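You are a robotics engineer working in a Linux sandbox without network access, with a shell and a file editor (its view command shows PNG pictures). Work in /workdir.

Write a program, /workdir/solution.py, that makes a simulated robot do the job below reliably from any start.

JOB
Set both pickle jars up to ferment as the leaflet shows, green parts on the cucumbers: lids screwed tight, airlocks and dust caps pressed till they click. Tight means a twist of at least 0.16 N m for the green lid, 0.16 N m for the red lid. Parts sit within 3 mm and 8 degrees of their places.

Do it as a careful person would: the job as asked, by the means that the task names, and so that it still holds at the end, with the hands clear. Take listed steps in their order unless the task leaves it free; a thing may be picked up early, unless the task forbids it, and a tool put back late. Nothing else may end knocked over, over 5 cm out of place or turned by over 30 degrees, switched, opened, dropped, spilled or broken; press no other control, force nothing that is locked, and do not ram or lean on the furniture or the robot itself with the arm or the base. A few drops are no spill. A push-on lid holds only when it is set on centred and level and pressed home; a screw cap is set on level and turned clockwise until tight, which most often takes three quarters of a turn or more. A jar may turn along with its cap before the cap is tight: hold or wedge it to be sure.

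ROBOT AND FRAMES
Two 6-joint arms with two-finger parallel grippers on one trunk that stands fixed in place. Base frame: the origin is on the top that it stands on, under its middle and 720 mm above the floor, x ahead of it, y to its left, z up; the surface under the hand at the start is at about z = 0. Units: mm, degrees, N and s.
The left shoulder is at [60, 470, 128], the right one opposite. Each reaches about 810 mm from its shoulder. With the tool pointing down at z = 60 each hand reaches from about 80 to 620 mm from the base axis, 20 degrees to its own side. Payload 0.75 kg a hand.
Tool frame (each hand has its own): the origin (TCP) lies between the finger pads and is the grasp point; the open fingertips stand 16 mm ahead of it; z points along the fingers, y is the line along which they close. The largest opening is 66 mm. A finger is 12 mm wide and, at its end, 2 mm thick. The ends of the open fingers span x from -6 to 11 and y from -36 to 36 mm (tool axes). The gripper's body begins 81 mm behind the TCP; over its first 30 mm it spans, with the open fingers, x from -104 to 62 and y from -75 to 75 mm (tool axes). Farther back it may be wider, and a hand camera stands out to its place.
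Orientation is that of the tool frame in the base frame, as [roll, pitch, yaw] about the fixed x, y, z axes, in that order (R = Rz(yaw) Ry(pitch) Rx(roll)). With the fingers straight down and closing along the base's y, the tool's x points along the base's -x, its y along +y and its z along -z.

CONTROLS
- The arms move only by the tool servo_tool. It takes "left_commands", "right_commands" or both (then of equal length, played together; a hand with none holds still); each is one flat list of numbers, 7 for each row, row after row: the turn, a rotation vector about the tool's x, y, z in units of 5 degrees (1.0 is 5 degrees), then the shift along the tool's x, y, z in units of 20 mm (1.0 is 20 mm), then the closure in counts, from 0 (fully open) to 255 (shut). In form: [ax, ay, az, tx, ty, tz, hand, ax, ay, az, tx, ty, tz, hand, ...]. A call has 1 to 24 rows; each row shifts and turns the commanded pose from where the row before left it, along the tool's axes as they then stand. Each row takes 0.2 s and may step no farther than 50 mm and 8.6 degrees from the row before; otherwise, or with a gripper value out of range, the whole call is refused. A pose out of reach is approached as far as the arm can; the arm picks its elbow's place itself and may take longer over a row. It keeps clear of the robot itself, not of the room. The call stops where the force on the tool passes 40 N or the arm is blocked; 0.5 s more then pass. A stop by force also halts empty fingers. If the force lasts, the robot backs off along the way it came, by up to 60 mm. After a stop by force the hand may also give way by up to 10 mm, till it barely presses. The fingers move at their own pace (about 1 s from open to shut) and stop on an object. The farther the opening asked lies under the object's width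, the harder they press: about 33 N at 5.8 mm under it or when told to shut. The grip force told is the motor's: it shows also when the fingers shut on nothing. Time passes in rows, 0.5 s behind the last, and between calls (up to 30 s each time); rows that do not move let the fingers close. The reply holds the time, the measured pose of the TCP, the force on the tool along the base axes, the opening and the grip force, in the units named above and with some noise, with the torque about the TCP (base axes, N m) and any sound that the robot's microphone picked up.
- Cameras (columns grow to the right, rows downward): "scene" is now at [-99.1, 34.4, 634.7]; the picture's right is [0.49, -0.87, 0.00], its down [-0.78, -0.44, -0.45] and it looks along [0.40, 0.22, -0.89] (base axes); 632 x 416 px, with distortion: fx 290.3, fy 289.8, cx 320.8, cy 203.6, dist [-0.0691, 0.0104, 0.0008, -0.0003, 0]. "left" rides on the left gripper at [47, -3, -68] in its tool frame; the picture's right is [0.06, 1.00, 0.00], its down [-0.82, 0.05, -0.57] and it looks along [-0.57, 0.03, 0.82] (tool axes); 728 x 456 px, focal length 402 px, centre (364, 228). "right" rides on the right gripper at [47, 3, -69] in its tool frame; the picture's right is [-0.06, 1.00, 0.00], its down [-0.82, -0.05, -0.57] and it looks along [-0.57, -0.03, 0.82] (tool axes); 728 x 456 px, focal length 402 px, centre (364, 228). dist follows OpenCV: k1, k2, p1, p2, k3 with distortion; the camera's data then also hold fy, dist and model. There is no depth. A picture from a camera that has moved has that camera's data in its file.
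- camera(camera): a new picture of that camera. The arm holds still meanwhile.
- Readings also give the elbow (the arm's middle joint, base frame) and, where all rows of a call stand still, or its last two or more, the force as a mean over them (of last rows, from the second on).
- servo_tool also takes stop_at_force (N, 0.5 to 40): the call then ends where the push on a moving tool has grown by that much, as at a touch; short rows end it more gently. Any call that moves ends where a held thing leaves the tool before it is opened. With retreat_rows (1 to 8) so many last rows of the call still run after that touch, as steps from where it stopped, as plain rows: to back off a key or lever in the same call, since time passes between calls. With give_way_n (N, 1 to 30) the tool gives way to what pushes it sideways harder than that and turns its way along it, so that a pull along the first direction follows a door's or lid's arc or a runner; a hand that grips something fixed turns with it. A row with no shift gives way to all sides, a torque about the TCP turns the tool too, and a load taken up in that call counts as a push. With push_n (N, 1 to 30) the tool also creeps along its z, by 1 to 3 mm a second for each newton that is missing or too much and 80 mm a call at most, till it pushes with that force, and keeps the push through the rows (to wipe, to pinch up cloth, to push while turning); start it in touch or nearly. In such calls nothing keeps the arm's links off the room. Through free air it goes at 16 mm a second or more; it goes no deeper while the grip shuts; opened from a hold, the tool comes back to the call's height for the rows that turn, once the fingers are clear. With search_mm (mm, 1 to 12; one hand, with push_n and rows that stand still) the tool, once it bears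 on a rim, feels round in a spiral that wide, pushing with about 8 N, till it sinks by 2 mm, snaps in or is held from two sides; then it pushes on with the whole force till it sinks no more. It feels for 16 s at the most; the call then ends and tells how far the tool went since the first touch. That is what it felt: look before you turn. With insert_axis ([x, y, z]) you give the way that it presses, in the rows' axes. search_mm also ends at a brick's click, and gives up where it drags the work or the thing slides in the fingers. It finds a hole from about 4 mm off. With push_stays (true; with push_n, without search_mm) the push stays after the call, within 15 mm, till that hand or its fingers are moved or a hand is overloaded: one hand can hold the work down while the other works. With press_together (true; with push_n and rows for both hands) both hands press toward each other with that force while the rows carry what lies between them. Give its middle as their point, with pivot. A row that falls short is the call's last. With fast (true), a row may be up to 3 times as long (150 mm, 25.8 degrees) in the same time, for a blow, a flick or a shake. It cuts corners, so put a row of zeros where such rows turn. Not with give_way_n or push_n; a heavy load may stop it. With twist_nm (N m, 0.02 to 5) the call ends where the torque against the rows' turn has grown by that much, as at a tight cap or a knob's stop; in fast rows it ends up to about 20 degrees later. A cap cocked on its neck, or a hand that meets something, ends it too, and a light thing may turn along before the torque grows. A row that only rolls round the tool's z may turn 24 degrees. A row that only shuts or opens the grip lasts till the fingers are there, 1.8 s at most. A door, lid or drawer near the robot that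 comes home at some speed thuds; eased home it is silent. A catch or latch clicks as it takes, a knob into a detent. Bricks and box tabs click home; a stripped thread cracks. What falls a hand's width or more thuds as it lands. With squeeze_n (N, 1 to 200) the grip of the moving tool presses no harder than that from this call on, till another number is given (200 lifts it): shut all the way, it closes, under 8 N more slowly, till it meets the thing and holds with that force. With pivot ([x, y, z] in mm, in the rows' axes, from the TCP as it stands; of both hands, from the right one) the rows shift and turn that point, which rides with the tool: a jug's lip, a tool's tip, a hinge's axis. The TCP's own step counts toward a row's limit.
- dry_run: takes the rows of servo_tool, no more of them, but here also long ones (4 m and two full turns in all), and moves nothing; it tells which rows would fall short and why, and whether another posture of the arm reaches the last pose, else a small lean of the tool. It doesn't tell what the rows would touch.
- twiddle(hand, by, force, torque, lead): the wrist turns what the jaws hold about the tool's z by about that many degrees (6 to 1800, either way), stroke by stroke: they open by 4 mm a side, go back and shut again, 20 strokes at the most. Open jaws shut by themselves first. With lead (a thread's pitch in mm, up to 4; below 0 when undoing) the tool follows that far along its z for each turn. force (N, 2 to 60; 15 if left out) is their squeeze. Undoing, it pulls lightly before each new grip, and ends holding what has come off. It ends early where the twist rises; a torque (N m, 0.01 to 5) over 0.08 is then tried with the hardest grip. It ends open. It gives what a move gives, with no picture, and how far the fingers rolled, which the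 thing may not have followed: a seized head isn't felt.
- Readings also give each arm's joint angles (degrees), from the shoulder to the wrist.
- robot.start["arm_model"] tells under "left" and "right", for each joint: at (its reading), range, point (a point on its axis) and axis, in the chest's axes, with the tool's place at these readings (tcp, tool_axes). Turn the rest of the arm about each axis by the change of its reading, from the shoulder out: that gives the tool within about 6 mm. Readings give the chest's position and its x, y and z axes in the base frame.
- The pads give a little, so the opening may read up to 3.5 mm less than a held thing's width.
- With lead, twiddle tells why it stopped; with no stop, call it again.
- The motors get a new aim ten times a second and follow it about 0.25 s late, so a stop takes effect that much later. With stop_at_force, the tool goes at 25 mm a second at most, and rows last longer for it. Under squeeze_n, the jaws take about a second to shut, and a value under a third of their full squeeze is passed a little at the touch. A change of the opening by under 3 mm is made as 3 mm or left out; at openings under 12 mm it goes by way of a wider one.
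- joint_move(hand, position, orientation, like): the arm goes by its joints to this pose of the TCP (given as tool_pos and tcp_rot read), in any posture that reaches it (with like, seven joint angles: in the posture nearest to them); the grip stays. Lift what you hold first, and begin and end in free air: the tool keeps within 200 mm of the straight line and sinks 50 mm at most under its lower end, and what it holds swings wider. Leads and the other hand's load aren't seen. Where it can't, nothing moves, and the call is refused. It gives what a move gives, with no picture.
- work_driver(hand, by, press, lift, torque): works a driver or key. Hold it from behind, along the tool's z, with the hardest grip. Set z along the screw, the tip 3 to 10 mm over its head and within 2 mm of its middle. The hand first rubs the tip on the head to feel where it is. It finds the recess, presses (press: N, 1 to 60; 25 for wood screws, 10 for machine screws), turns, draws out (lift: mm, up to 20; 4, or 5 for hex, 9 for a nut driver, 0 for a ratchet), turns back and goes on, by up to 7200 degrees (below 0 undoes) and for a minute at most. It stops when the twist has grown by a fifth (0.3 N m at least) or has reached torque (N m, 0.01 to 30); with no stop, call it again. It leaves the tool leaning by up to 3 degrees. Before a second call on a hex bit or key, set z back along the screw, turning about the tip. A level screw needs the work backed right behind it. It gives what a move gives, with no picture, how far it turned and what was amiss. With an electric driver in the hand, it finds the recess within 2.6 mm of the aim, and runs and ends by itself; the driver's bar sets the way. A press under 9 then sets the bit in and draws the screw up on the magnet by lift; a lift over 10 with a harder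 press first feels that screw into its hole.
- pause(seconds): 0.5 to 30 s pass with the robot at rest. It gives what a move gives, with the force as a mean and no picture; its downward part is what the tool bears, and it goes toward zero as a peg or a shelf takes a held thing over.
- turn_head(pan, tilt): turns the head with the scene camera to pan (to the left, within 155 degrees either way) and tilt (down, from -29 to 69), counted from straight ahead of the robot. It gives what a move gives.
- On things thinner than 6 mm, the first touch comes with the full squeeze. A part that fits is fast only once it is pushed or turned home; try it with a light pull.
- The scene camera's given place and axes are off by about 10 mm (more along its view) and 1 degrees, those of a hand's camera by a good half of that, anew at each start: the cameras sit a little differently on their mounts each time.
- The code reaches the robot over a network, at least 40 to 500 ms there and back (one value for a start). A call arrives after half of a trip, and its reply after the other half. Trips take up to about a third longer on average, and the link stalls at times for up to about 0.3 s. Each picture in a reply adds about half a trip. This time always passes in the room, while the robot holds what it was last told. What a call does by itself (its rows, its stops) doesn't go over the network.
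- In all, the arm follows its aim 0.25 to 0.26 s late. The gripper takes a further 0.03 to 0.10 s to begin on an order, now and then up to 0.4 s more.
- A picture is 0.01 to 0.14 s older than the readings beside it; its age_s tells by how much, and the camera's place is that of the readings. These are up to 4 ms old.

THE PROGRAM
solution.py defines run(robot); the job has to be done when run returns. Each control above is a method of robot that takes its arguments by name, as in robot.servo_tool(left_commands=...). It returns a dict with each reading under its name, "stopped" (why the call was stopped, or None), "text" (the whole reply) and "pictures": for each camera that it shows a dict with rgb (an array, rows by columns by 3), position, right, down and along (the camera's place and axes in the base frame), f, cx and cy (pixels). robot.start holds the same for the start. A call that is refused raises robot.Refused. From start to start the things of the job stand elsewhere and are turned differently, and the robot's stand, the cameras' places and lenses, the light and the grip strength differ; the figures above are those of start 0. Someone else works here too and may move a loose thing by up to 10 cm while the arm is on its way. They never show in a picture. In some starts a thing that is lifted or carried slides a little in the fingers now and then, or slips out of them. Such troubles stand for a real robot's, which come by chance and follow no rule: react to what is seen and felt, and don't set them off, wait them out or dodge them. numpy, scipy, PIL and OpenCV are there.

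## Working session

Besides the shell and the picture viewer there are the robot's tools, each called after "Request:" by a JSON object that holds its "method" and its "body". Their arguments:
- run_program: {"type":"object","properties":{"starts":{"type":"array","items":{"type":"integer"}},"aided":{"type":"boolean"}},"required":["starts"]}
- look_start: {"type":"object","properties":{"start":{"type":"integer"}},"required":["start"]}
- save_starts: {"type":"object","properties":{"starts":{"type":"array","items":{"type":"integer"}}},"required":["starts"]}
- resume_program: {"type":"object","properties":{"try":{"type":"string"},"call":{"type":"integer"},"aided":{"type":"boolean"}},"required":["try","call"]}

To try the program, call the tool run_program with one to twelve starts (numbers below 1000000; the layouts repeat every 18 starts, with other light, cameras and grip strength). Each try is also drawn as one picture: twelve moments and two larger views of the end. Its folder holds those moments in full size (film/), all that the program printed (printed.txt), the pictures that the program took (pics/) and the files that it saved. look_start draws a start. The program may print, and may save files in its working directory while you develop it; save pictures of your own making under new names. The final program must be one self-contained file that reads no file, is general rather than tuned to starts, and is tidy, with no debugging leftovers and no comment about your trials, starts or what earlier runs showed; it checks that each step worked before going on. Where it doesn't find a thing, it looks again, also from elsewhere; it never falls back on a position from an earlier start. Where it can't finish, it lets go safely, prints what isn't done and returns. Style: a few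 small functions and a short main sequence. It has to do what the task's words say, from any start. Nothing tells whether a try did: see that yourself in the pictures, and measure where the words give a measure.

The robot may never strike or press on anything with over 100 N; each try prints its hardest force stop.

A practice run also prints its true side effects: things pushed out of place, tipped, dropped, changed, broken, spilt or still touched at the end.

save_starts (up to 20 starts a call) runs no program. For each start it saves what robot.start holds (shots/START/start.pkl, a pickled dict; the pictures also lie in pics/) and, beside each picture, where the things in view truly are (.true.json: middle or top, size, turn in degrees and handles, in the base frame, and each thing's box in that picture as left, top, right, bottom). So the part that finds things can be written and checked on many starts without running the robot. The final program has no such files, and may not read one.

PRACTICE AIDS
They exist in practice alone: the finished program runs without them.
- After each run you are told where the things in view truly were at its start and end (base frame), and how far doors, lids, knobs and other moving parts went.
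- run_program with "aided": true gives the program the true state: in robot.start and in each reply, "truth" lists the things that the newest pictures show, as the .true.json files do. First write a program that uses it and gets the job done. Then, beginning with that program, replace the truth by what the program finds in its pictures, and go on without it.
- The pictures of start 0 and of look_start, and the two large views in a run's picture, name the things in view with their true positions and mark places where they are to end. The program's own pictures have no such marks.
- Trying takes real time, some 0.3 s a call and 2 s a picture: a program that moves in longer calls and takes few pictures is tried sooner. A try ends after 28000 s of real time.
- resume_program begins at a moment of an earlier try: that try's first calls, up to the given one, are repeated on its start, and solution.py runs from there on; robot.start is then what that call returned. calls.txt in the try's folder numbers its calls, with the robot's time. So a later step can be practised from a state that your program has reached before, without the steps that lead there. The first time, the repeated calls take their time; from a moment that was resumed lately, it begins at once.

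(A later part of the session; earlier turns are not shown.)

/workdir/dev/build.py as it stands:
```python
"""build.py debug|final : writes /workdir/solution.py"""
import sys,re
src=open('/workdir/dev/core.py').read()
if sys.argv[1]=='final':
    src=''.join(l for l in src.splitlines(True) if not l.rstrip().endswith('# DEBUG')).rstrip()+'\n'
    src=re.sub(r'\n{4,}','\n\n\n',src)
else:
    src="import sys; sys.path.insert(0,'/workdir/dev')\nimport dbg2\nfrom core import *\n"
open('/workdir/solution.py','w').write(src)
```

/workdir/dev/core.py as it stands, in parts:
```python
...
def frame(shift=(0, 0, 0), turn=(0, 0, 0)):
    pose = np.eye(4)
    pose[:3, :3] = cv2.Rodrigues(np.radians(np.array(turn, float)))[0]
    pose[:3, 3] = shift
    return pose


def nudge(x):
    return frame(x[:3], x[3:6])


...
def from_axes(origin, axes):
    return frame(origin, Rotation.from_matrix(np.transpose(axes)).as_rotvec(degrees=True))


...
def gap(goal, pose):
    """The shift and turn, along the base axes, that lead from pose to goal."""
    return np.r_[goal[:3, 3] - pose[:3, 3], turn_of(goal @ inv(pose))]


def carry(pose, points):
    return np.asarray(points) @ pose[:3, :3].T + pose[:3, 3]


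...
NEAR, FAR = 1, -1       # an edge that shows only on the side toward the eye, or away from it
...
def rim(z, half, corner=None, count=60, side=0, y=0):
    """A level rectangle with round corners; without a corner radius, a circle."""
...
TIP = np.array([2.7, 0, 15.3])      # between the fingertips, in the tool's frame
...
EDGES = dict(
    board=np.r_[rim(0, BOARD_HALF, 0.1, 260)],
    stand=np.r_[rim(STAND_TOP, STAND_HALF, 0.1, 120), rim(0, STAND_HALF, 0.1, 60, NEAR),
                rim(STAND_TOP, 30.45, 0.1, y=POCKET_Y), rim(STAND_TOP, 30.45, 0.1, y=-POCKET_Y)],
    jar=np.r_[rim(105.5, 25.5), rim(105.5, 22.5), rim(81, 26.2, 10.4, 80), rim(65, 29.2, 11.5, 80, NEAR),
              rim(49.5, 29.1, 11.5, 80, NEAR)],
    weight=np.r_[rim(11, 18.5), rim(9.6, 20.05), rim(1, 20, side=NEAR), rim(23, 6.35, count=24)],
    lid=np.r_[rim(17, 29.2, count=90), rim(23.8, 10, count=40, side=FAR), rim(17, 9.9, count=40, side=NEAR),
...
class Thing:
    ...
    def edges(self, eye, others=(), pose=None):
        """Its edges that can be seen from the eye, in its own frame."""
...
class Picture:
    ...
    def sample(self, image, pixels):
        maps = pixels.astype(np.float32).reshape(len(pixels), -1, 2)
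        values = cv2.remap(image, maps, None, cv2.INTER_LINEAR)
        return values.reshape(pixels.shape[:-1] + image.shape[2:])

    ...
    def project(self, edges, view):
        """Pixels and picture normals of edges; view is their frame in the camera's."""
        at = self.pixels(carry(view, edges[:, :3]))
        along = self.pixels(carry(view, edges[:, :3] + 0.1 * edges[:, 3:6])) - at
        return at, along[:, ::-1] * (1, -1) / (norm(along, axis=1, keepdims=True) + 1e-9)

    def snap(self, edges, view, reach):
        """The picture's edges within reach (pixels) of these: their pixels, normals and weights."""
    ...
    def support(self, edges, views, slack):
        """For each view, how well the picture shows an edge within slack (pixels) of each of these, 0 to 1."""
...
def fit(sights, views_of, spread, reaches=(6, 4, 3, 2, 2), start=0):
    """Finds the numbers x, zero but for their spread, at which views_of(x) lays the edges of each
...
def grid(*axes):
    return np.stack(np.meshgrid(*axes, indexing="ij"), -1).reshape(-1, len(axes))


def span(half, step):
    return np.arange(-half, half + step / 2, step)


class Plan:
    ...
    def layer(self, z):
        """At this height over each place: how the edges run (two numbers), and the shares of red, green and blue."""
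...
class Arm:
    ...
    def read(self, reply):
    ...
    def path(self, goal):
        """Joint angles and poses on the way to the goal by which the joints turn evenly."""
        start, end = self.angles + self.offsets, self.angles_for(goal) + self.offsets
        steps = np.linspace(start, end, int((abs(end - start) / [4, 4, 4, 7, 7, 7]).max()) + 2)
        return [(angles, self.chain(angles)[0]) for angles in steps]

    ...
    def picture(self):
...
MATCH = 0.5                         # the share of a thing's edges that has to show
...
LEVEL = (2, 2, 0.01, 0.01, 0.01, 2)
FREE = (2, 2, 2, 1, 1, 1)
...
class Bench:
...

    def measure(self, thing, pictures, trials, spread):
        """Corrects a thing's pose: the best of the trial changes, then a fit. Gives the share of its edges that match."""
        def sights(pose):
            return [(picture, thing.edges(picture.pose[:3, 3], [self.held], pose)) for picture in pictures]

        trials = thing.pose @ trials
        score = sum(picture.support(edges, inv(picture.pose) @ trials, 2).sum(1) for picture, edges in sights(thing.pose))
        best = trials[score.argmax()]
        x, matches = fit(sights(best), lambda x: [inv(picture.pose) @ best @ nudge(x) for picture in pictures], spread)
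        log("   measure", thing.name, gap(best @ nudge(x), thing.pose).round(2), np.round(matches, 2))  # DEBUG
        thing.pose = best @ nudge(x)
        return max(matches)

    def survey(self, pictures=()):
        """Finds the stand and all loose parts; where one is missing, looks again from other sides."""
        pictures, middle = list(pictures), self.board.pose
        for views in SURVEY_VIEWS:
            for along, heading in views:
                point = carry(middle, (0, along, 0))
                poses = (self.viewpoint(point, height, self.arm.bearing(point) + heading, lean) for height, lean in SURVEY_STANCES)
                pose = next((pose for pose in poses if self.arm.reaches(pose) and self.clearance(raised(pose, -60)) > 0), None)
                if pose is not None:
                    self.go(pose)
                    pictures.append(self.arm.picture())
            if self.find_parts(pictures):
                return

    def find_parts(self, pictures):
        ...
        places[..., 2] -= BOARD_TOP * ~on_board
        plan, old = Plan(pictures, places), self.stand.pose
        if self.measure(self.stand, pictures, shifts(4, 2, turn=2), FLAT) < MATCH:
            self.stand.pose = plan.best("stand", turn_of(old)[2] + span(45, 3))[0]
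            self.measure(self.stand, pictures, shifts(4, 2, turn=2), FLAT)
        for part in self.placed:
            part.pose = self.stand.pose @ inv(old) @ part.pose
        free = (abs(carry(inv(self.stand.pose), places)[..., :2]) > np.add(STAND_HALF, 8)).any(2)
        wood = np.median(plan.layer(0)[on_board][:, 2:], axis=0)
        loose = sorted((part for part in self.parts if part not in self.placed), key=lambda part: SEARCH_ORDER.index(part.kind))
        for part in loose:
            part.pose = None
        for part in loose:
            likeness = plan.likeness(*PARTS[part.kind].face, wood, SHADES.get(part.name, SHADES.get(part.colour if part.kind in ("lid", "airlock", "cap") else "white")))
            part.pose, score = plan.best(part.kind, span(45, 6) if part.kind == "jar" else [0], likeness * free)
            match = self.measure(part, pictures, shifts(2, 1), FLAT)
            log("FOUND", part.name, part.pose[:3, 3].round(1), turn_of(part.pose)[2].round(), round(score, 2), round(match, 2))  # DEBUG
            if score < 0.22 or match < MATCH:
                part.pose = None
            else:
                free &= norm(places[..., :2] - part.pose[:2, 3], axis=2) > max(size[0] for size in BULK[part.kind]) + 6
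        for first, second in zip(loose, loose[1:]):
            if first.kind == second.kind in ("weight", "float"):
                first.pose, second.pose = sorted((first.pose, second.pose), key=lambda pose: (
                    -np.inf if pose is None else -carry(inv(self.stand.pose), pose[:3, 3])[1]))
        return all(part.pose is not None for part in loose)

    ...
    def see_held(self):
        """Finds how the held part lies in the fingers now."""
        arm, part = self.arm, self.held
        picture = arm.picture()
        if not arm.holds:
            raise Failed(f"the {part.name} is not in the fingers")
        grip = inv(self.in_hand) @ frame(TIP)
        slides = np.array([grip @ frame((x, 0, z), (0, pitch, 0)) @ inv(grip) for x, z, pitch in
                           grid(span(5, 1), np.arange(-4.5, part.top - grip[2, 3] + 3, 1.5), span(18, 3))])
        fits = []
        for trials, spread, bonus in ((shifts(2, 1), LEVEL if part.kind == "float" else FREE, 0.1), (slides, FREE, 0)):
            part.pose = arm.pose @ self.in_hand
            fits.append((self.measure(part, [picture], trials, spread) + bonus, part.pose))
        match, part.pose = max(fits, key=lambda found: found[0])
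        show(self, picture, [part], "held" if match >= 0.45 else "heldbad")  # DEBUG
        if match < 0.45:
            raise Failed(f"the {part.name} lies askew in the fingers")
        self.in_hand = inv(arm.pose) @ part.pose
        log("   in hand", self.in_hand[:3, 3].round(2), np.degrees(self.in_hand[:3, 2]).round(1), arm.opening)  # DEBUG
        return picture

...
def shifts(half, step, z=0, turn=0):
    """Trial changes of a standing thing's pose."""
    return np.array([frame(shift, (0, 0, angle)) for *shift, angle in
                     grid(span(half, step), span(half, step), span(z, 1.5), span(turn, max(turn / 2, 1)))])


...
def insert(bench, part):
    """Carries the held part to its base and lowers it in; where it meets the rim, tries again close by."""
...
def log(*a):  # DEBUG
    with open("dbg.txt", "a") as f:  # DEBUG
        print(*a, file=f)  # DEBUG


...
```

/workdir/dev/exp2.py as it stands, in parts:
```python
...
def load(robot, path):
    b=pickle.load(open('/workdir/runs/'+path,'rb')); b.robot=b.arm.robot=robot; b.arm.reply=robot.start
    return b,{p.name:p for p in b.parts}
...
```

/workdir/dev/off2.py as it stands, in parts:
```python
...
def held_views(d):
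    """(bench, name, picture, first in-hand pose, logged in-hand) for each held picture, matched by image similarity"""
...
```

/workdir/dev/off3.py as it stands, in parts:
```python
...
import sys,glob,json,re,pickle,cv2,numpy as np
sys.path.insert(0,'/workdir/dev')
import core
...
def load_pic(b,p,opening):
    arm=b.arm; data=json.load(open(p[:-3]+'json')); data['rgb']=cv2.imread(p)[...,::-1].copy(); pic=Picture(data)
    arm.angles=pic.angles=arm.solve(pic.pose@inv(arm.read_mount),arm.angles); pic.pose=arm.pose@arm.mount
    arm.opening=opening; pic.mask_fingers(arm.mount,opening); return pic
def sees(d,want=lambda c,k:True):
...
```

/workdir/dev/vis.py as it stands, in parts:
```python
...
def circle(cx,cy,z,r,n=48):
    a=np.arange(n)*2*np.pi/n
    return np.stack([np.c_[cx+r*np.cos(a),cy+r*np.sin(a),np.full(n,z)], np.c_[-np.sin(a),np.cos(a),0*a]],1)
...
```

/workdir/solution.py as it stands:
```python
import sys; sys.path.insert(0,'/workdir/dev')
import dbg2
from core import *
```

View /tmp/m.png

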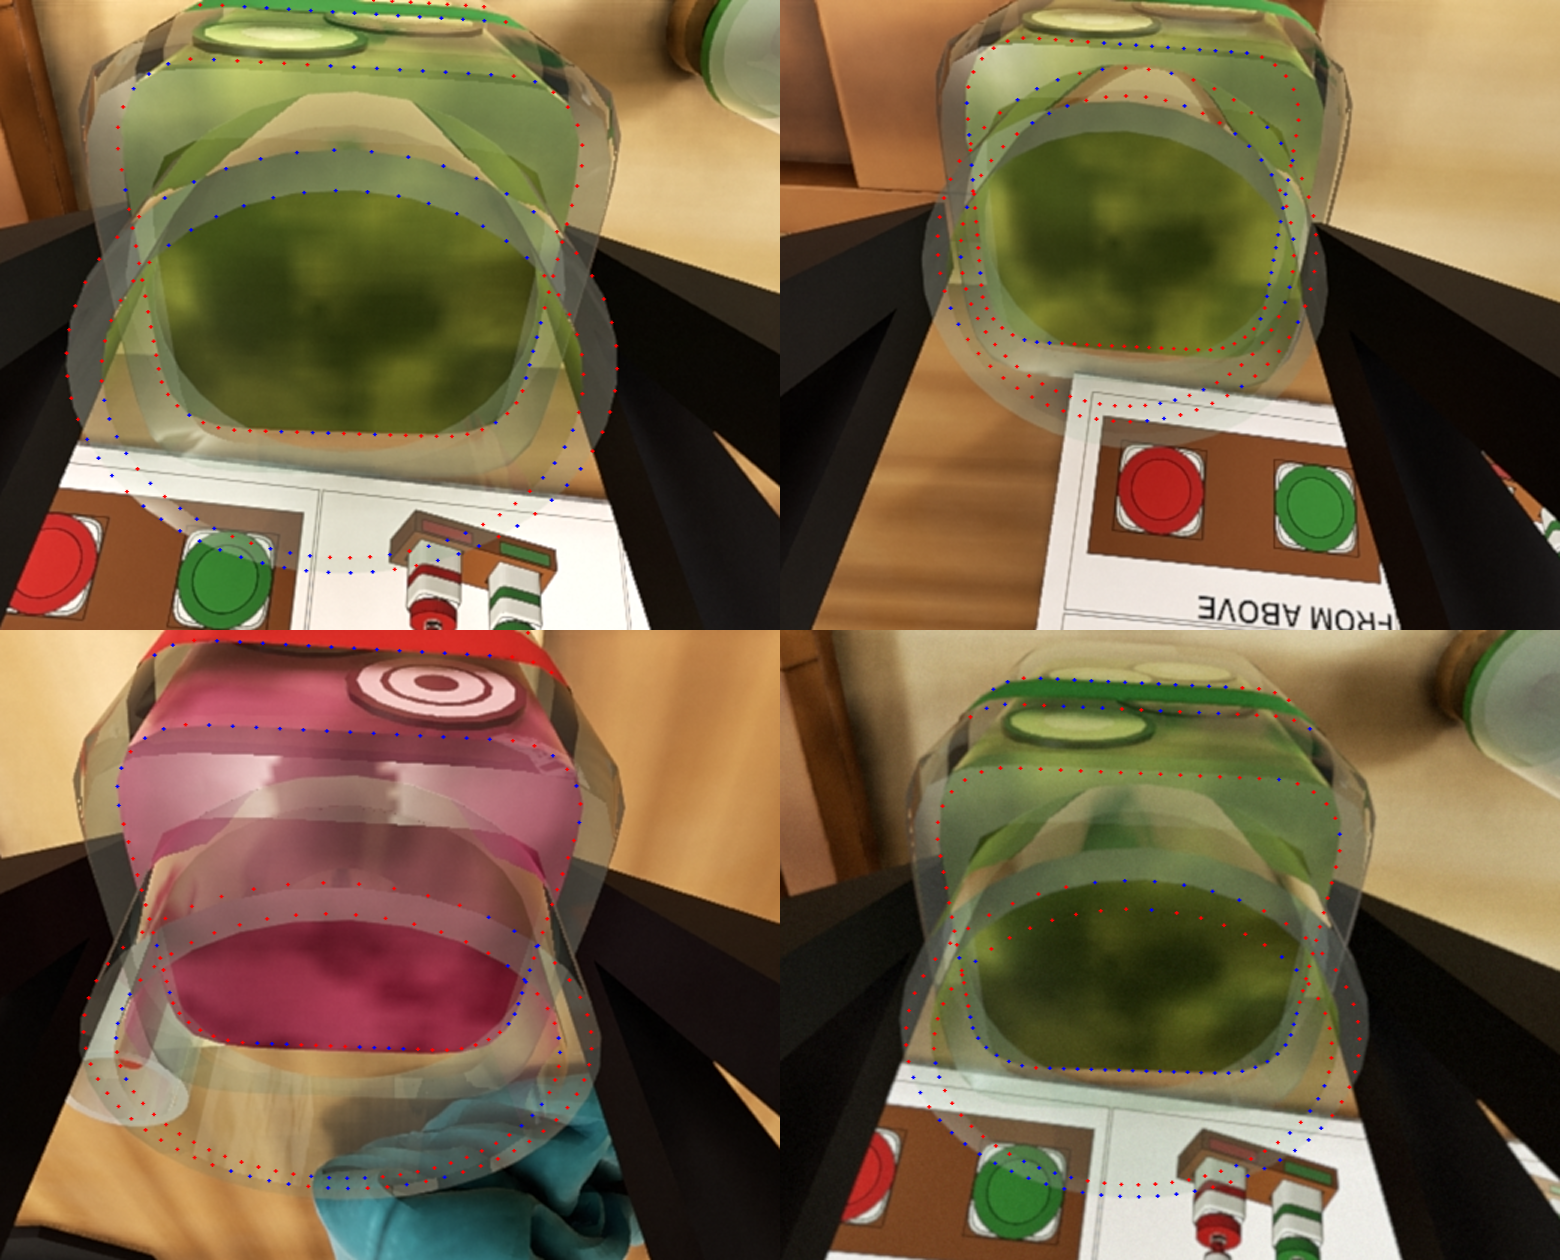

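```bash
cd /workdir; cat > /tmp/mkset.py <<'E'
import sys; sys.path.insert(0,'/workdir/dev')
from off2 import *
from off3 import load_pic
S=[]
for d in ['023_start100','023_start101','023_start103','023_start105','024_start111','024_start113','024_start117','024_start120','024_start121']:
    last=None
    for b,c,k,pic,p,z,f in held_views('/workdir/runs/'+d):
        arm=b.arm
        n=n+1 if last==(c,k) else 1; last=(c,k)
        if n>2 or (k=='weight' and d[:3]=='023'): continue
        x=np.cross([0,1,0],z); x/=norm(x); ih=from_axes(p,[x,np.cross(z,x),z])
        part=Thing(k,c,arm.pose@ih); b.held=part
        m=b.measure(part,[pic],shifts(2,1,1.5,4*(k=='jar')),FREE)
        pic.rgb=None
        S.append((d,c,k,pic,arm.pose,inv(arm.pose)@part.pose,m,arm.opening))
        if (d,c,k)==('024_start120','green','jar'):
            pic=load_pic(b,'/workdir/runs/'+d+'/pics/061_left.png',51); S.append((d,'neck',k,pic,arm.pose,S[-1][5],0,51))
for s in S: s[3].image=s[3].image.astype(np.float16)
pickle.dump(S,open('/tmp/heldset.pkl','wb')); print(len(S))
E
python /tmp/mkset.py
cat > /tmp/wide.py <<'E'
import sys,time; sys.path.insert(0,'/workdir/dev')
from off2 import *
import collections
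S=pickle.load(open('/tmp/heldset.pkl','rb'))
slack,keep=float(sys.argv[1]),int(sys.argv[2])
rng=np.random.default_rng(0); R=collections.defaultdict(list)
for d,c,k,pic,tool,ih,m,op in S:
    pic.image=pic.image.astype(np.float32); part=Thing(k,c); g=inv(ih)@frame(TIP)
    prior=ih if c=='neck' else ih@inv(g@frame((rng.uniform(-3,3),0,rng.uniform(0,4)),(0,rng.uniform(-13,13),0))@inv(g))
    grip=inv(prior)@frame(TIP); t=time.time()
    slides=np.array([grip @ frame((x, 0, z), (0, pitch, 0)) @ inv(grip) for x, z, pitch in grid(span(5, 1), np.arange(-4.5, max(part.top - grip[2, 3] + 3,6), 1.5), span(18, 3))])
    trials=tool@prior@slides; eye=pic.pose[:3,3]
    sc=pic.support(part.edges(eye,(),tool@prior),inv(pic.pose)@trials,slack).sum(1)
    F=[]
    for best in trials[np.argsort(-sc)[:keep]]:
        x,ms=fit([(pic,part.edges(eye,(),best))],lambda x:[inv(pic.pose)@best@nudge(x)],FREE); F.append((ms[0],best@nudge(x)))
    mm,pose=max(F,key=lambda f:f[0]); got=inv(tool)@pose
    if c=='neck': print('neck',round(mm,2),got[:3,3],np.degrees(got[:3,2])); continue
    R[k].append((norm((got[:3,3]-ih[:3,3])[:2]),mm-m,time.time()-t))
    pic.image=None
for k,v in R.items():
    v=np.array(v); print(slack,keep,k,len(v),'lateral>1:',(v[:,0]>1).sum(),'>2:',(v[:,0]>2).sum(),'worse by .07:',(v[:,1]<-0.07).sum(),'t',v[:,2].mean().round(1))
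E
(python /tmp/wide.py 2 1; python /tmp/wide.py 2 8) > /tmp/o1 & (python /tmp/wide.py 4 8; python /tmp/wide.py 3 12) > /tmp/o2; wait; cat /tmp/o1 /tmp/o2
```

```text
158
neck 0.35 [ -6.7   -0.58 114.21] [  4.84   0.34 -57.09]
2.0 1 jar 35 lateral>1: 17 >2: 12 worse by .07: 13 t 0.5
2.0 1 lid 26 lateral>1: 0 >2: 0 worse by .07: 0 t 0.2
2.0 1 airlock 26 lateral>1: 7 >2: 2 worse by .07: 3 t 0.3
2.0 1 float 26 lateral>1: 2 >2: 0 worse by .07: 9 t 0.1
2.0 1 cap 26 lateral>1: 9 >2: 2 worse by .07: 12 t 0.1
2.0 1 weight 18 lateral>1: 0 >2: 0 worse by .07: 0 t 0.2
neck 0.4 [ -7.75   0.81 115.96] [  5.4   -0.43 -57.04]
2.0 8 jar 35 lateral>1: 9 >2: 3 worse by .07: 4 t 0.6
2.0 8 lid 26 lateral>1: 0 >2: 0 worse by .07: 0 t 0.3
2.0 8 airlock 26 lateral>1: 3 >2: 0 worse by .07: 0 t 0.3
2.0 8 float 26 lateral>1: 0 >2: 0 worse by .07: 0 t 0.1
2.0 8 cap 26 lateral>1: 3 >2: 1 worse by .07: 0 t 0.1
2.0 8 weight 18 lateral>1: 0 >2: 0 worse by .07: 0 t 0.2
neck 0.4 [ -7.75   0.81 115.96] [  5.4   -0.43 -57.04]
4.0 8 jar 35 lateral>1: 12 >2: 9 worse by .07: 10 t 0.6
4.0 8 lid 26 lateral>1: 0 >2: 0 worse by .07: 0 t 0.3
4.0 8 airlock 26 lateral>1: 4 >2: 0 worse by .07: 0 t 0.3
4.0 8 float 26 lateral>1: 1 >2: 0 worse by .07: 4 t 0.1
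4.0 8 cap 26 lateral>1: 10 >2: 7 worse by .07: 8 t 0.1
4.0 8 weight 18 lateral>1: 5 >2: 2 worse by .07: 5 t 0.2
neck 0.4 [ -7.75   0.81 115.96] [  5.4   -0.43 -57.04]
3.0 12 jar 35 lateral>1: 6 >2: 2 worse by .07: 3 t 0.6
3.0 12 lid 26 lateral>1: 0 >2: 0 worse by .07: 0 t 0.3
3.0 12 airlock 26 lateral>1: 4 >2: 0 worse by .07: 0 t 0.3
3.0 12 float 26 lateral>1: 0 >2: 0 worse by .07: 0 t 0.1
3.0 12 cap 26 lateral>1: 8 >2: 5 worse by .07: 5 t 0.2
3.0 12 weight 18 lateral>1: 2 >2: 1 worse by .07: 2 t 0.2
```

```bash
cd /workdir; (python /tmp/wide.py 2 40) > /tmp/o1 & (python /tmp/wide.py 1.5 40) > /tmp/o2; wait; cat /tmp/o1 /tmp/o2; cat > /tmp/k2.py <<'E'
import sys; sys.path.insert(0,'/workdir/dev')
from off2 import *
S=pickle.load(open('/tmp/heldset.pkl','rb'))
d,c,k,pic,tool,ih,m,op=[s for s in S if s[1]=='neck'][0]; pic.image=pic.image.astype(np.float32); part=Thing('jar')
print(tool[:3,3],(tool@ih)[:3,3])
grip=inv(ih)@frame(TIP); eye=pic.pose[:3,3]
tr=np.array([tool@ih@grip@frame((x,0,z),(r,pitch,0))@inv(grip) for x,z,pitch,r in grid(span(10,1),np.arange(14,24,1.5),span(9,1.5),span(4,2))])
sc=pic.support(part.edges(eye,(),tr[len(tr)//2]),inv(pic.pose)@tr,2).sum(1); F=[]
for best in tr[np.argsort(-sc)[:40]]:
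    x,ms=fit([(pic,part.edges(eye,(),best))],lambda x:[inv(pic.pose)@best@nudge(x)],FREE); F.append((ms[0],best@nudge(x)))
mm,part.pose=max(F,key=lambda f:f[0]); got=inv(tool)@part.pose; print(mm,got[:3,3],np.degrees(got[:3,2]),(inv(grip)@inv(ih)@got@grip)[:3,3])
im=cv2.resize(pic.rgb[:420,120:640,::-1],None,fx=2,fy=2,interpolation=cv2.INTER_CUBIC)
E=part.edges(eye); view=inv(pic.pose)@part.pose
at=pic.project(E,view)[0]; f,_,w=pic.snap(E,view,2); ok=(w>0.05)&(norm(f-at,axis=1)<1)
for q,o in zip(at,ok): cv2.circle(im,tuple(np.round(((q-(120,0))*2+0.5)*16).astype(int)),20,(255,0,0) if o else (0,0,255),-1,cv2.LINE_AA,4)
cv2.imwrite('/tmp/m.png',im)
E
python /tmp/k2.py
```

```text
neck 0.4 [ -7.75   0.81 115.96] [  5.4   -0.43 -57.04]
2.0 40 jar 35 lateral>1: 8 >2: 2 worse by .07: 1 t 0.7
2.0 40 lid 26 lateral>1: 0 >2: 0 worse by .07: 0 t 0.4
2.0 40 airlock 26 lateral>1: 4 >2: 0 worse by .07: 0 t 0.5
2.0 40 float 26 lateral>1: 0 >2: 0 worse by .07: 0 t 0.2
2.0 40 cap 26 lateral>1: 3 >2: 1 worse by .07: 0 t 0.3
2.0 40 weight 18 lateral>1: 0 >2: 0 worse by .07: 0 t 0.3
neck 0.4 [ -7.75   0.81 115.96] [  5.4   -0.43 -57.04]
1.5 40 jar 35 lateral>1: 9 >2: 2 worse by .07: 1 t 0.7
1.5 40 lid 26 lateral>1: 0 >2: 0 worse by .07: 0 t 0.4
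1.5 40 airlock 26 lateral>1: 4 >2: 0 worse by .07: 0 t 0.5
1.5 40 float 26 lateral>1: 0 >2: 0 worse by .07: 0 t 0.2
1.5 40 cap 26 lateral>1: 3 >2: 1 worse by .07: 0 t 0.2
1.5 40 weight 18 lateral>1: 0 >2: 0 worse by .07: 0 t 0.3
[332.71 250.74 146.74] [330.18 250.1   62.35]
0.4603174603174603 [  3.09   2.71 107.95] [ -1.46  -1.96 -57.24] [-1.78  0.44 23.67]
```

View /tmp/m.png

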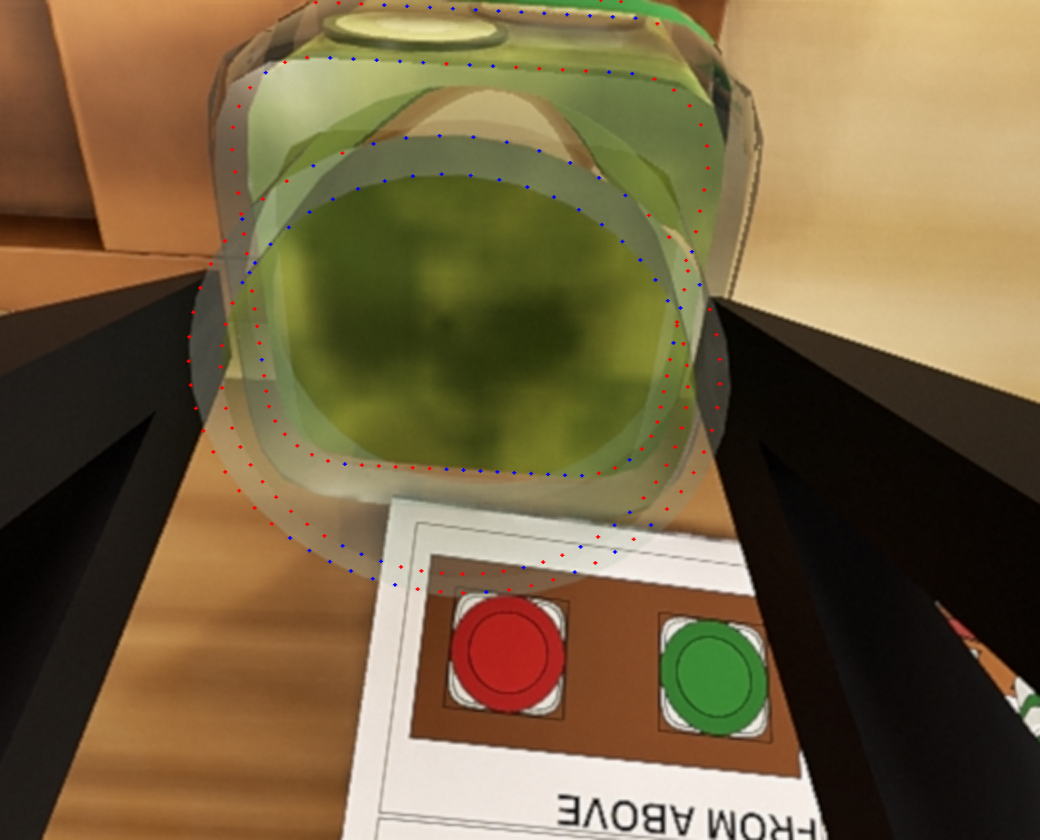

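```bash
cd /workdir; cat > /tmp/k3.py <<'E'
import sys; sys.path.insert(0,'/workdir/dev')
from off2 import *
import collections
S=[s for s in pickle.load(open('/tmp/heldset.pkl','rb')) if s[2]=='jar' and s[1]!='neck' and s[6]>0.5]
print(len(S))
rings=dict(out=(105.5,25.5,None),inn=(105.5,22.5,None),fill=(81,26.2,10.4),band=(65,29.2,11.5),band2=(49.5,29.1,11.5),sh86=(86,29.1,11.5),sh88=(88,29.1,11.5),sh84=(84,29.1,11.5),neck94=(94,25.5,None))
T=collections.defaultdict(list)
for d,c,k,pic,tool,ih,m,op in S:
    pic.image=pic.image.astype(np.float32); pose=tool@ih; view=inv(pic.pose)@pose; e=carry(inv(pose),pic.pose[:3,3])[:2]
    for name,(z,h,cr) in rings.items():
        E=rim(z,h,cr,80); at,n=pic.project(E,view); f,_,w=pic.snap(E,view,6); free=pic.sample(pic.free,at)>0
        out=E.copy(); o=np.c_[E[:,4],-E[:,3]]; out[:,:2]+=0.1*o
        dr=((f-at)*n).sum(1)/(((pic.project(out,view)[0]-at)*n).sum(1)/0.1)
        f2,_,w2=pic.snap(E,view,2); ok=(w2>0.05)&(norm(f2-at,axis=1)<1)
        cs=o@e/norm(e)
        for side,mk in (('near',cs>.7),('side',abs(cs)<=.7),('far',cs<-.7)):
            mk=mk&free
            if mk.sum()>2: T[name,side].append((mk.sum(),ok[mk].mean(),np.median(dr[mk&(w>0.05)]) if (mk&(w>0.05)).any() else np.nan,np.median(w[mk])))
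for k,v in T.items():
    v=np.array(v); print(k,len(v),'n %.0f ok %.2f dr %.2f+-%.2f w %.2f'%(v[:,0].mean(),v[:,1].mean(),np.nanmedian(v[:,2]),np.nanstd(v[:,2]),v[:,3].mean()))
E
python /tmp/k3.py
```

```text
34
('out', 'near') 34 n 17 ok 0.90 dr 0.04+-0.03 w 0.99
('out', 'side') 34 n 17 ok 0.83 dr 0.04+-0.11 w 0.93
('out', 'far') 34 n 20 ok 0.80 dr 0.09+-0.25 w 0.90
('inn', 'near') 34 n 20 ok 0.97 dr -0.03+-0.05 w 1.00
('inn', 'side') 34 n 26 ok 0.84 dr -0.03+-0.07 w 0.98
('inn', 'far') 34 n 20 ok 0.65 dr -0.00+-0.16 w 0.64
('fill', 'near') 34 n 20 ok 0.55 dr 0.14+-0.09 w 1.00
('fill', 'side') 34 n 27 ok 0.51 dr -0.21+-0.08 w 1.00
('fill', 'far') 34 n 20 ok 0.39 dr -0.42+-0.17 w 1.00
('band', 'near') 34 n 20 ok 0.70 dr 0.01+-0.08 w 1.00
('band', 'side') 34 n 32 ok 0.26 dr -0.14+-0.19 w 0.87
('band', 'far') 34 n 20 ok 0.10 dr -0.08+-0.73 w 0.02
('band2', 'near') 32 n 20 ok 0.57 dr -0.05+-0.25 w 1.00
('band2', 'side') 34 n 40 ok 0.25 dr 0.11+-0.10 w 0.29
('band2', 'far') 34 n 20 ok 0.09 dr 0.08+-0.67 w 0.06
('sh86', 'near') 34 n 20 ok 0.38 dr 0.04+-0.16 w 0.96
('sh86', 'side') 34 n 22 ok 0.23 dr -0.65+-0.18 w 1.00
('sh86', 'far') 34 n 20 ok 0.44 dr 0.54+-0.53 w 0.94
('sh88', 'near') 34 n 20 ok 0.32 dr 0.08+-0.19 w 0.96
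('sh88', 'side') 34 n 21 ok 0.18 dr -0.15+-0.33 w 0.56
('sh88', 'far') 34 n 20 ok 0.17 dr -1.21+-0.66 w 0.91
('sh84', 'near') 34 n 20 ok 0.37 dr 0.01+-0.23 w 0.99
('sh84', 'side') 34 n 23 ok 0.57 dr 0.00+-0.07 w 1.00
('sh84', 'far') 34 n 20 ok 0.16 dr 0.74+-0.69 w 0.50
('neck94', 'near') 34 n 20 ok 0.17 dr 0.23+-0.24 w 0.82
('neck94', 'side') 34 n 20 ok 0.26 dr 0.22+-0.19 w 0.66
('neck94', 'far') 34 n 20 ok 0.20 dr 0.07+-0.46 w 0.33
```

```bash
cd /workdir; cat > /tmp/k4.py <<'E'
import sys; sys.path.insert(0,'/workdir/dev')
from off3 import *
S=[s for s in pickle.load(open('/tmp/heldset.pkl','rb')) if s[2]=='jar' and s[1]!='neck' and s[6]>0.5][::2]
V=[]
for d,c,k,pic,tool,ih,m,op in S:
    pic.image=pic.image.astype(np.float32); V.append(('held',pic,tool@ih))
for d in ('023_start101','024_start111','024_start113','024_start117'):
    for b,c,k,pic,prior,found,m in sees('/workdir/runs/'+d,lambda c,k:k=='jar'):
        if m<0.6: continue
        t=Thing(k,c,frame((*found[:2],12 if found[2]<17 else 22))); b.measure(t,[pic],shifts(1,1,0,4),LEVEL); V.append(('see',pic,t.pose))
print(len(V)); see=np.array([v[0]=='see' for v in V])
def model(ro,ri,zf,hf,cf,zb,hb,cb,z2): return np.r_[rim(105.5,ro),rim(105.5,ri),rim(zf,hf,cf,80),rim(zb,hb,cb,80,NEAR),rim(z2,hb,cb,80,NEAR)]
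def score(E):
    core.EDGES['jar']=E; ms=[]
    for tag,pic,pose in V:
        e=Thing('jar','',pose).edges(pic.pose[:3,3]); a=1 if tag=='held' else .01
        x,m=fit([(pic,e)],lambda x:[inv(pic.pose)@pose@nudge(x)],(2,2,1.5,a,a,2),(3,2,2))
        view=inv(pic.pose)@pose@nudge(x); at,n=pic.project(e,view); f,_,w=pic.snap(e,view,2)
        ms.append((((w>0.05)*np.exp(-(norm(f-at,axis=1)/0.7)**2)).sum()/pic.sample(pic.free,at).sum(),x[2],m[0]))
    return np.array(ms)
def rep(m): print('q %.3f zsee %.2f+-%.2f'%(m[:,0].mean(),m[see,1].mean(),m[see,1].std()),'held',m[~see,2].mean().round(2),m[~see,2].min().round(2),'see',m[see,2].mean().round(2),m[see,2].min().round(2))
rep(score(EDGES['jar']))
best=[25.5,22.5,80.5,26.2,10.4,65,29.2,11.5,49.5]; steps=[.05,.05,.25,.1,.5,.3,.1,.5,.4]
def f(p):
    m=score(model(*p)); return m[:,0].mean()-0.05*abs(m[see,1].mean())
cur=f(best)
for it in range(2):
  for i,stp in enumerate(steps):
    for d in (-1,1):
        while True:
            p=list(best); p[i]+=d*stp; v=f(p)
            if v>cur+1e-3: best,cur=p,v
            else: break
print(np.round(best,2),cur); rep(score(model(*best)))
E
python /tmp/k4.py
```

```text
47
q 0.580 zsee 0.31+-0.29 held 0.67 0.55 see 0.81 0.74
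[25.6 22.5 80.5 26.2 10.4 63.8 29.2 13.  49.9] 0.6600471482696163
q 0.668 zsee 0.15+-0.29 held 0.84 0.75 see 0.82 0.7
```

```bash
cd /workdir; python - <<'E'
s=open('dev/core.py').read()
def rep(a,b,n=1):
    global s
    assert s.count(a)==n,(a,s.count(a))
    s=s.replace(a,b)
def between(a,b,new):
    global s
    i=s.index(a); j=s.index(b,i); s=s[:i]+new+s[j:]
between("    jar=np.r_[rim(105.5, 25.5)","    weight=np.r_",'''    jar=np.r_[rim(105.5, 25.6), rim(105.5, 22.5), rim(80.5, 26.2, 10.4, 80), rim(63.8, 29.2, 13, 80, NEAR),
              rim(49.9, 29.2, 13, 80, NEAR)],
''')
between("    def measure(self","    def survey(",'''    def measure(self, thing, pictures, trials, spread, tries=1):
        """Corrects a thing's pose: the best of the trial changes, then a fit. Gives the share of its edges that match."""
        def sights(pose):
            return [(picture, thing.edges(picture.pose[:3, 3], [self.held], pose)) for picture in pictures]

        def refined(pose):
            x, matches = fit(sights(pose), lambda x: [inv(picture.pose) @ pose @ nudge(x) for picture in pictures], spread)
            return max(matches), pose @ nudge(x)

        trials = thing.pose @ trials
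        score = sum(picture.support(edges, inv(picture.pose) @ trials, 2).sum(1) for picture, edges in sights(thing.pose))
        before = thing.pose  # DEBUG
        match, thing.pose = max(map(refined, trials[np.argsort(-score)[:tries]]), key=lambda found: found[0])
        log("   measure", thing.name, gap(thing.pose, before).round(2), np.round([match], 2))  # DEBUG
        return match

''')
rep("for trials, spread, bonus in ((shifts(2, 1), LEVEL if part.kind == \"float\" else FREE, 0.1), (slides, FREE, 0)):",
    "for bonus, search in ((0.1, (shifts(2, 1), LEVEL if part.kind == \"float\" else FREE)), (0, (slides, FREE, 20))):")
rep("self.measure(part, [picture], trials, spread) + bonus","self.measure(part, [picture], *search) + bonus")
rep('"held" if match >= 0.45','"held" if match >= 0.55')
rep("if match < 0.45:","if match < 0.55:")
open('dev/core.py','w').write(s)
E
python /tmp/j.py 0 > /tmp/o1 2>&1 & python /tmp/j.py 1 > /tmp/o2 2>&1; wait; cat /tmp/o1 /tmp/o2
cat > /tmp/r2.py <<'E'
import sys; sys.path.insert(0,'/workdir/dev')
from off3 import *
import collections
T=collections.defaultdict(list)
for d in sorted(glob.glob('/workdir/runs/02[34]_*'))[int(sys.argv[1])::2]:
    for b,c,k,pic,prior,found,m in sees(d,lambda c,k:k!='stand'):
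        if m<0.5 or k=='weight': continue
        t=Thing(k,c,frame(prior)); r=1.5 if prior[2]>17 else 0
        if k=='lid' and prior[2]>17: t.pose=frame((*prior[:2],found[2]+0.7))
        m2=b.measure(t,[pic],shifts(6,1,r,4*(k=='jar')),(2,2,0.5+r/3,.01,.01,2)); T[k,r].append((m2,norm((t.pose[:3,3]-found)[:2])))
for k,v in T.items(): v=np.array(v); print(k,len(v),'match',np.sort(v[:,0])[:4],'shift',np.sort(v[:,1])[-3:])
E
python /tmp/r2.py 0 > /tmp/o1 2>&1 & python /tmp/r2.py 1 > /tmp/o2 2>&1; wait; cat /tmp/o1 /tmp/o2
```

```text
100 green weight 1 [0.32 0.89] d=[-0.1 -0.3 -7.5] p= 11.7 t=0.2
100 green weight 2 [0.35 0.92] d=[-0.  -0.3 -7.7] p= 11.6 t=0.2
100 green airlock 1 [0.49 0.89] d=[-2.2 -0.  -2.1] p=  4.2 t=0.3
100 green airlock 2 [0.55 0.96] d=[-2.1 -0.2 -2.2] p=  4.2 t=0.3
100 red float 1 [0.68 0.98] d=[-0.2  0.1 -1.6] p=  2.5 t=0.2
102 green airlock 1 [0.92 0.93] d=[-1.7  0.3  0.8] p=  0.8 t=0.4
102 green airlock 2 [0.83 0.85] d=[-1.5  0.3  0.7] p=  0.7 t=0.4
104 green weight 1 [0.52 0.87] d=[ 0.6  0.5 -2.3] p=  6.0 t=0.2
104 green weight 2 [0.42 0.72] d=[ 0.6  0.5 -2.2] p=  5.9 t=0.2
114 red jar 2 [0.34 0.82] d=[-0.1  0.2  2.7] p=  0.1 t=0.6
FAILED the green jar lies askew in the fingers
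NECK [0.2 0.4] d=[0. 0. 0.] p=  0.0 t=0.5
120 red jar 1 [0.32 0.79] d=[-0.5  0.  -1.5] p=  0.3 t=0.5
120 red jar 2 [0.38 0.79] d=[-0.5  0.1 -1.5] p=  0.3 t=0.6
103 green airlock 1 [0.73 0.93] d=[-1.7  0.1  0.8] p=  0.9 t=0.4
103 green airlock 2 [0.83 0.99] d=[-1.6  0.1  0.8] p=  0.8 t=0.4
103 green cap 2 [0.43 0.91] d=[-0.4 -0.1  3.4] p= -7.1 t=0.2
105 green jar 1 [0.5  0.81] d=[-2.7 -0.2 -0.4] p=  2.9 t=0.7
105 green jar 2 [0.46 0.84] d=[-3.6 -0.4 -0.2] p=  3.1 t=0.6
105 green weight 1 [0.41 0.91] d=[-1.3 -0.3 -1. ] p=  9.8 t=0.2
111 green cap 2 [0.85 0.99] d=[0.8 0.2 3. ] p=  5.8 t=0.2
('jar', 0) 18 match [0.76 0.8  0.8  0.8 ] shift [0.09 0.13 0.29]
('jar', 1.5) 53 match [0.71 0.73 0.74 0.75] shift [0.2  0.21 0.26]
('lid', 0) 7 match [0.96 0.97 0.98 0.99] shift [0.08 0.09 0.1 ]
('lid', 1.5) 35 match [0.9  0.91 0.92 0.93] shift [0.11 0.12 0.13]
('airlock', 0) 7 match [0.73 0.88 0.88 0.94] shift [0.35 0.36 0.4 ]
('airlock', 1.5) 28 match [0.79 0.81 0.82 0.83] shift [0.36 0.4  0.4 ]
('float', 0) 7 match [0.7  0.9  0.92 0.93] shift [0.28 0.32 0.34]
('float', 1.5) 7 match [0.76 0.78 0.98 0.99] shift [0.29 0.31 0.85]
('cap', 0) 7 match [0.82 0.86 0.86 0.93] shift [0.   0.   0.01]
('cap', 1.5) 21 match [0.66 0.67 0.84 0.87] shift [0.08 0.11 0.11]
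('jar', 0) 19 match [0.71 0.76 0.77 0.78] shift [0.21 0.22 0.23]
('jar', 1.5) 51 match [0.76 0.77 0.77 0.78] shift [0.17 0.18 0.2 ]
('lid', 0) 10 match [0.96 0.97 0.97 0.98] shift [0.08 0.08 0.09]
('lid', 1.5) 50 match [0.92 0.93 0.93 0.94] shift [0.12 0.13 0.17]
('airlock', 0) 10 match [0.86 0.89 0.9  0.9 ] shift [0.22 0.34 0.36]
('airlock', 1.5) 42 match [0.81 0.82 0.85 0.86] shift [0.35 0.38 0.39]
('float', 0) 10 match [0.67 0.92 0.94 0.97] shift [0.19 0.22 0.33]
('float', 1.5) 10 match [0.86 0.96 0.96 0.99] shift [0.11 0.15 0.15]
('cap', 0) 11 match [0.61 0.88 0.91 0.95] shift [0.01 0.01 0.06]
('cap', 1.5) 30 match [0.66 0.81 0.85 0.87] shift [0.37 0.47 1.36]
```

```bash
cd /workdir; cat > /tmp/s.py <<'E'
import glob,re,collections,numpy as np
T=collections.defaultdict(list)
for d in sorted(glob.glob('/workdir/runs/024_*')):
    for l in open(d+'/dbg.txt'):
        if l.startswith('FOUND'):
            w=l.split(); T[w[2]].append((float(w[-2]),float(w[-1])))
for k,v in T.items():
    v=np.array(v); good=v[(v[:,0]>0.22)&(v[:,1]>=0.5)]; bad=v[~((v[:,0]>0.22)&(v[:,1]>=0.5))]
    print(k,len(good),'good score',np.sort(good[:,0])[:4],'match',np.sort(good[:,1])[:4],'| bad',len(bad),np.sort(bad[:,0])[-3:],np.sort(bad[:,1])[-3:])
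E
python /tmp/s.py
```

```text
jar 33 good score [0.42 0.43 0.43 0.44] match [0.77 0.81 0.82 0.84] | bad 8 [0.2 0.2 0.2] [0.43 0.45 0.45]
cap 254 good score [0.72 0.72 0.72 0.72] match [0.91 0.93 0.94 0.94] | bad 0 [] []
lid 252 good score [0.55 0.57 0.57 0.57] match [0.91 0.92 0.92 0.94] | bad 0 [] []
weight 122 good score [0.25 0.25 0.29 0.31] match [0.5  0.5  0.52 0.53] | bad 108 [0.34 0.35 0.35] [0.47 0.49 0.49]
airlock 252 good score [0.36 0.38 0.39 0.4 ] match [0.72 0.73 0.75 0.77] | bad 0 [] []
float 254 good score [0.35 0.41 0.53 0.54] match [0.6  0.63 0.82 0.85] | bad 0 [] []
```

```bash
cd /workdir; grep -H "FOUND.*weight" runs/024_*/dbg.txt | awk '{s=$(NF-1); m=$NF; if (s>0.22 && m>=0.5 && (m<0.8 || s<0.45)) print}' | cut -c14- | head -30; grep -H "FOUND.*float" runs/024_*/dbg.txt | awk '$NF<0.8' | cut -c14-
```

```text
t110/dbg.txt:FOUND red weight [220.4 250.2  12.5] 0.0 0.72 0.76
t110/dbg.txt:FOUND green weight [219.9 111.4  12.3] -0.0 0.61 0.69
t110/dbg.txt:FOUND green weight [220.3 110.7  12.4] -0.0 0.72 0.66
t110/dbg.txt:FOUND green weight [220.  111.3  12.3] -0.0 0.59 0.7
t110/dbg.txt:FOUND green weight [220.2 111.   12.3] -0.0 0.72 0.68
t110/dbg.txt:FOUND green weight [221.  110.8  12.3] -0.0 0.6 0.71
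t110/dbg.txt:FOUND green weight [221.4 110.2  12.3] 0.0 0.71 0.72
t110/dbg.txt:FOUND green weight [220.3 112.2  12.3] -0.0 0.59 0.66
t110/dbg.txt:FOUND green weight [220.4 111.9  12.3] -0.0 0.72 0.67
t110/dbg.txt:FOUND green weight [220.  112.5  12.3] -0.0 0.6 0.59
t110/dbg.txt:FOUND green weight [220.5 111.8  12.4] -0.0 0.74 0.68
t110/dbg.txt:FOUND red weight [ 212.4 -146.2   12.4] 0.0 0.25 0.5
t110/dbg.txt:FOUND green weight [220.2 112.5  12.3] -0.0 0.59 0.69
t110/dbg.txt:FOUND green weight [220.5 111.7  12.4] 0.0 0.72 0.74
t111/dbg.txt:FOUND red weight [233.4 118.7  12.2] 0.0 0.69 0.71
t111/dbg.txt:FOUND green weight [233.4 259.8  11.9] -0.0 0.65 0.68
t111/dbg.txt:FOUND red weight [234.4 119.3  11.9] -0.0 0.62 0.69
t112/dbg.txt:FOUND green weight [217.1 249.6  12.3] -0.0 0.79 0.72
t112/dbg.txt:FOUND red weight [214.1 109.3  12.2] -0.0 0.78 0.76
t112/dbg.txt:FOUND green weight [213.7 109.2  12.1] -0.0 0.67 0.72
t112/dbg.txt:FOUND green weight [214.3 109.3  12.1] -0.0 0.78 0.74
t112/dbg.txt:FOUND green weight [214.1 107.4  12.1] -0.0 0.66 0.76
t112/dbg.txt:FOUND green weight [214.2 106.9  12.3] -0.0 0.79 0.76
t112/dbg.txt:FOUND green weight [213.9 108.2  12.1] -0.0 0.64 0.68
t112/dbg.txt:FOUND green weight [214.  108.2  12.2] -0.0 0.76 0.78
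t112/dbg.txt:FOUND green weight [215.4 107.5  12. ] -0.0 0.64 0.56
t112/dbg.txt:FOUND green weight [215.5 107.3  12.2] -0.0 0.76 0.71
t112/dbg.txt:FOUND red weight [ 202.7 -148.7   12.1] 0.0 0.25 0.58
t112/dbg.txt:FOUND green weight [214.6 107.   12.1] -0.0 0.63 0.76
t113/dbg.txt:FOUND green weight [221.8 255.9  12.1] 0.0 0.79 0.77
t110/dbg.txt:FOUND red float [470.9 575.3   0.3] -0.0 0.35 0.63
t112/dbg.txt:FOUND red float [454.3 621.4   0.1] -0.0 0.41 0.6
```

```bash
cd /workdir; python - <<'E'
s=open('dev/core.py').read()
def rep(a,b,n=1):
    global s
    assert s.count(a)==n,(a,s.count(a))
    s=s.replace(a,b)
rep("        wood = np.median(plan.layer(0)[on_board][:, 2:], axis=0)\n","        free = free * np.where(on_board, 1, 0.6)\n        wood = np.median(plan.layer(0)[on_board][:, 2:], axis=0)\n")
rep("if score < 0.22 or match < MATCH:","if score * match < 0.19 or match < MATCH:")
rep("free &= norm(places","free *= norm(places")
open('dev/core.py','w').write(s)
E
cat > /tmp/sv.py <<'E'
import sys; sys.path.insert(0,'/workdir/dev')
from off3 import *
import collections
T=collections.defaultdict(list)
core.log=lambda *a:T[a[1].split()[-1]].append(a[-2]*a[-1]) if a[0]=='FOUND' else None
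for d in sorted(glob.glob('/workdir/runs/02[34]_*'))[int(sys.argv[1])::2]:
    b=pickle.load(open(d+'/state_green_jar.pkl','rb')); old={p.name:p.pose for p in b.parts}
    pics=sorted(glob.glob(d+'/pics/*_left.png'),key=lambda f:int(f.split('/')[-1].split('_')[0]))
    pics=[p for p in pics if '/000_' not in p][1:11]
    ok=b.find_parts([load_pic(b,p,66) for p in pics])
    print(d[-3:],ok,max(norm(p.pose[:3,3]-old[p.name][:3,3]) for p in b.parts if p.pose is not None).round(1),end='; ')
print({k:np.round(min(v),2) for k,v in T.items()})
E
python /tmp/sv.py 0 > /tmp/o1 2>&1 & python /tmp/sv.py 1 > /tmp/o2 2>&1; wait; cat /tmp/o1 /tmp/o2; python dev/build.py debug; cat > dev/summ.py <<'E'
"""summ.py NNN: per start - time, mishaps, hops, twists, slides"""
import sys,glob,re,numpy as np
for d in sorted(glob.glob(f'/workdir/runs/{sys.argv[1]}_*')):
    L=open(d+'/dbg.txt').read().split('=== STEP ')[1:]; out=[]
    for blk in L:
        name=''.join(w[:1 if i==0 else 3] for i,w in enumerate(blk.split()[:2])); notes=[]
        h=blk.count('   HOP'); 
        if h: notes.append(f'{h}hop')
        tw=[float(m) for m in re.findall(r'turn \S+ (\S+) ',blk)]
        if tw: notes.append(f'tw{max(tw):.2f}')
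        ih=[np.array((a+' '+b).split(),float) for a,b in re.findall(r'in hand \[(.*?)\] \[(.*?)\]',blk)]
        for a,b in zip(ih,ih[1:]):
            if abs(a-b)[[0,2,3]].max()>2: notes.append('slide(%.0f,%.0f,%.0f°)'%tuple((b-a)[[0,2,3]]))
        m=re.findall(r'SEAT \w+ float \[(.*?)\]',blk)
        if m: notes.append('off%.1f'%np.hypot(*np.array(m[0].split(),float)[:2]))
        notes+=['MIS:'+x[:46] for x in re.findall(r'MISHAP \w+ \w+ \d (?:the \w+ \w+ )?(.*)',blk)]
        if notes: out.append(name+' '+','.join(notes))
    print(d.split('start')[-1],' | '.join(out))
E
python dev/summ.py 024 | sed -n '2p;4p;12p'
```

```text
100 True 0.8; 102 True 0.5; 104 True 1.9; 110 True 0.6; 112 True 1.0; 114 True 0.5; 116 True 0.5; 118 True 0.4; 120 True 0.7; {'jar': np.float64(0.34), 'cap': np.float64(0.69), 'lid': np.float64(0.65), 'weight': np.float64(0.34), 'airlock': np.float64(0.28), 'float': np.float64(0.51)}
101 True 1.0; 103 True 0.4; 105 True 0.8; 111 True 0.6; 113 True 0.5; 115 True 0.6; 117 True 0.8; 119 True 0.9; 121 True 0.8; {'jar': np.float64(0.39), 'cap': np.float64(0.67), 'lid': np.float64(0.63), 'weight': np.float64(0.44), 'airlock': np.float64(0.34), 'float': np.float64(0.55)}
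111 rjar MIS:is not where it should be 139.3 | rwei MIS:does not sit right 373.6,MIS:does not sit right 452.4,MIS:does not sit right 531.9,MIS:does not sit right 610.5 | glid 2hop,tw0.38 | gflo off0.6
113 rwei MIS:does not sit right 312.1,MIS:does not sit right 386.3,MIS:does not sit right 461.7,MIS:does not sit right 536.6 | glid 1hop,tw0.50 | gflo off1.3 | gcap 1hop,slide(0,0,-2°)Traceback (most recent call last):
  File "/workdir/dev/summ.py", line 9, in <module>
    tw=[float(m) for m in re.findall(r'turn \S+ (\S+) ',blk)]
        ~~~~~^^^
ValueError: could not convert string to float: 'the'
```

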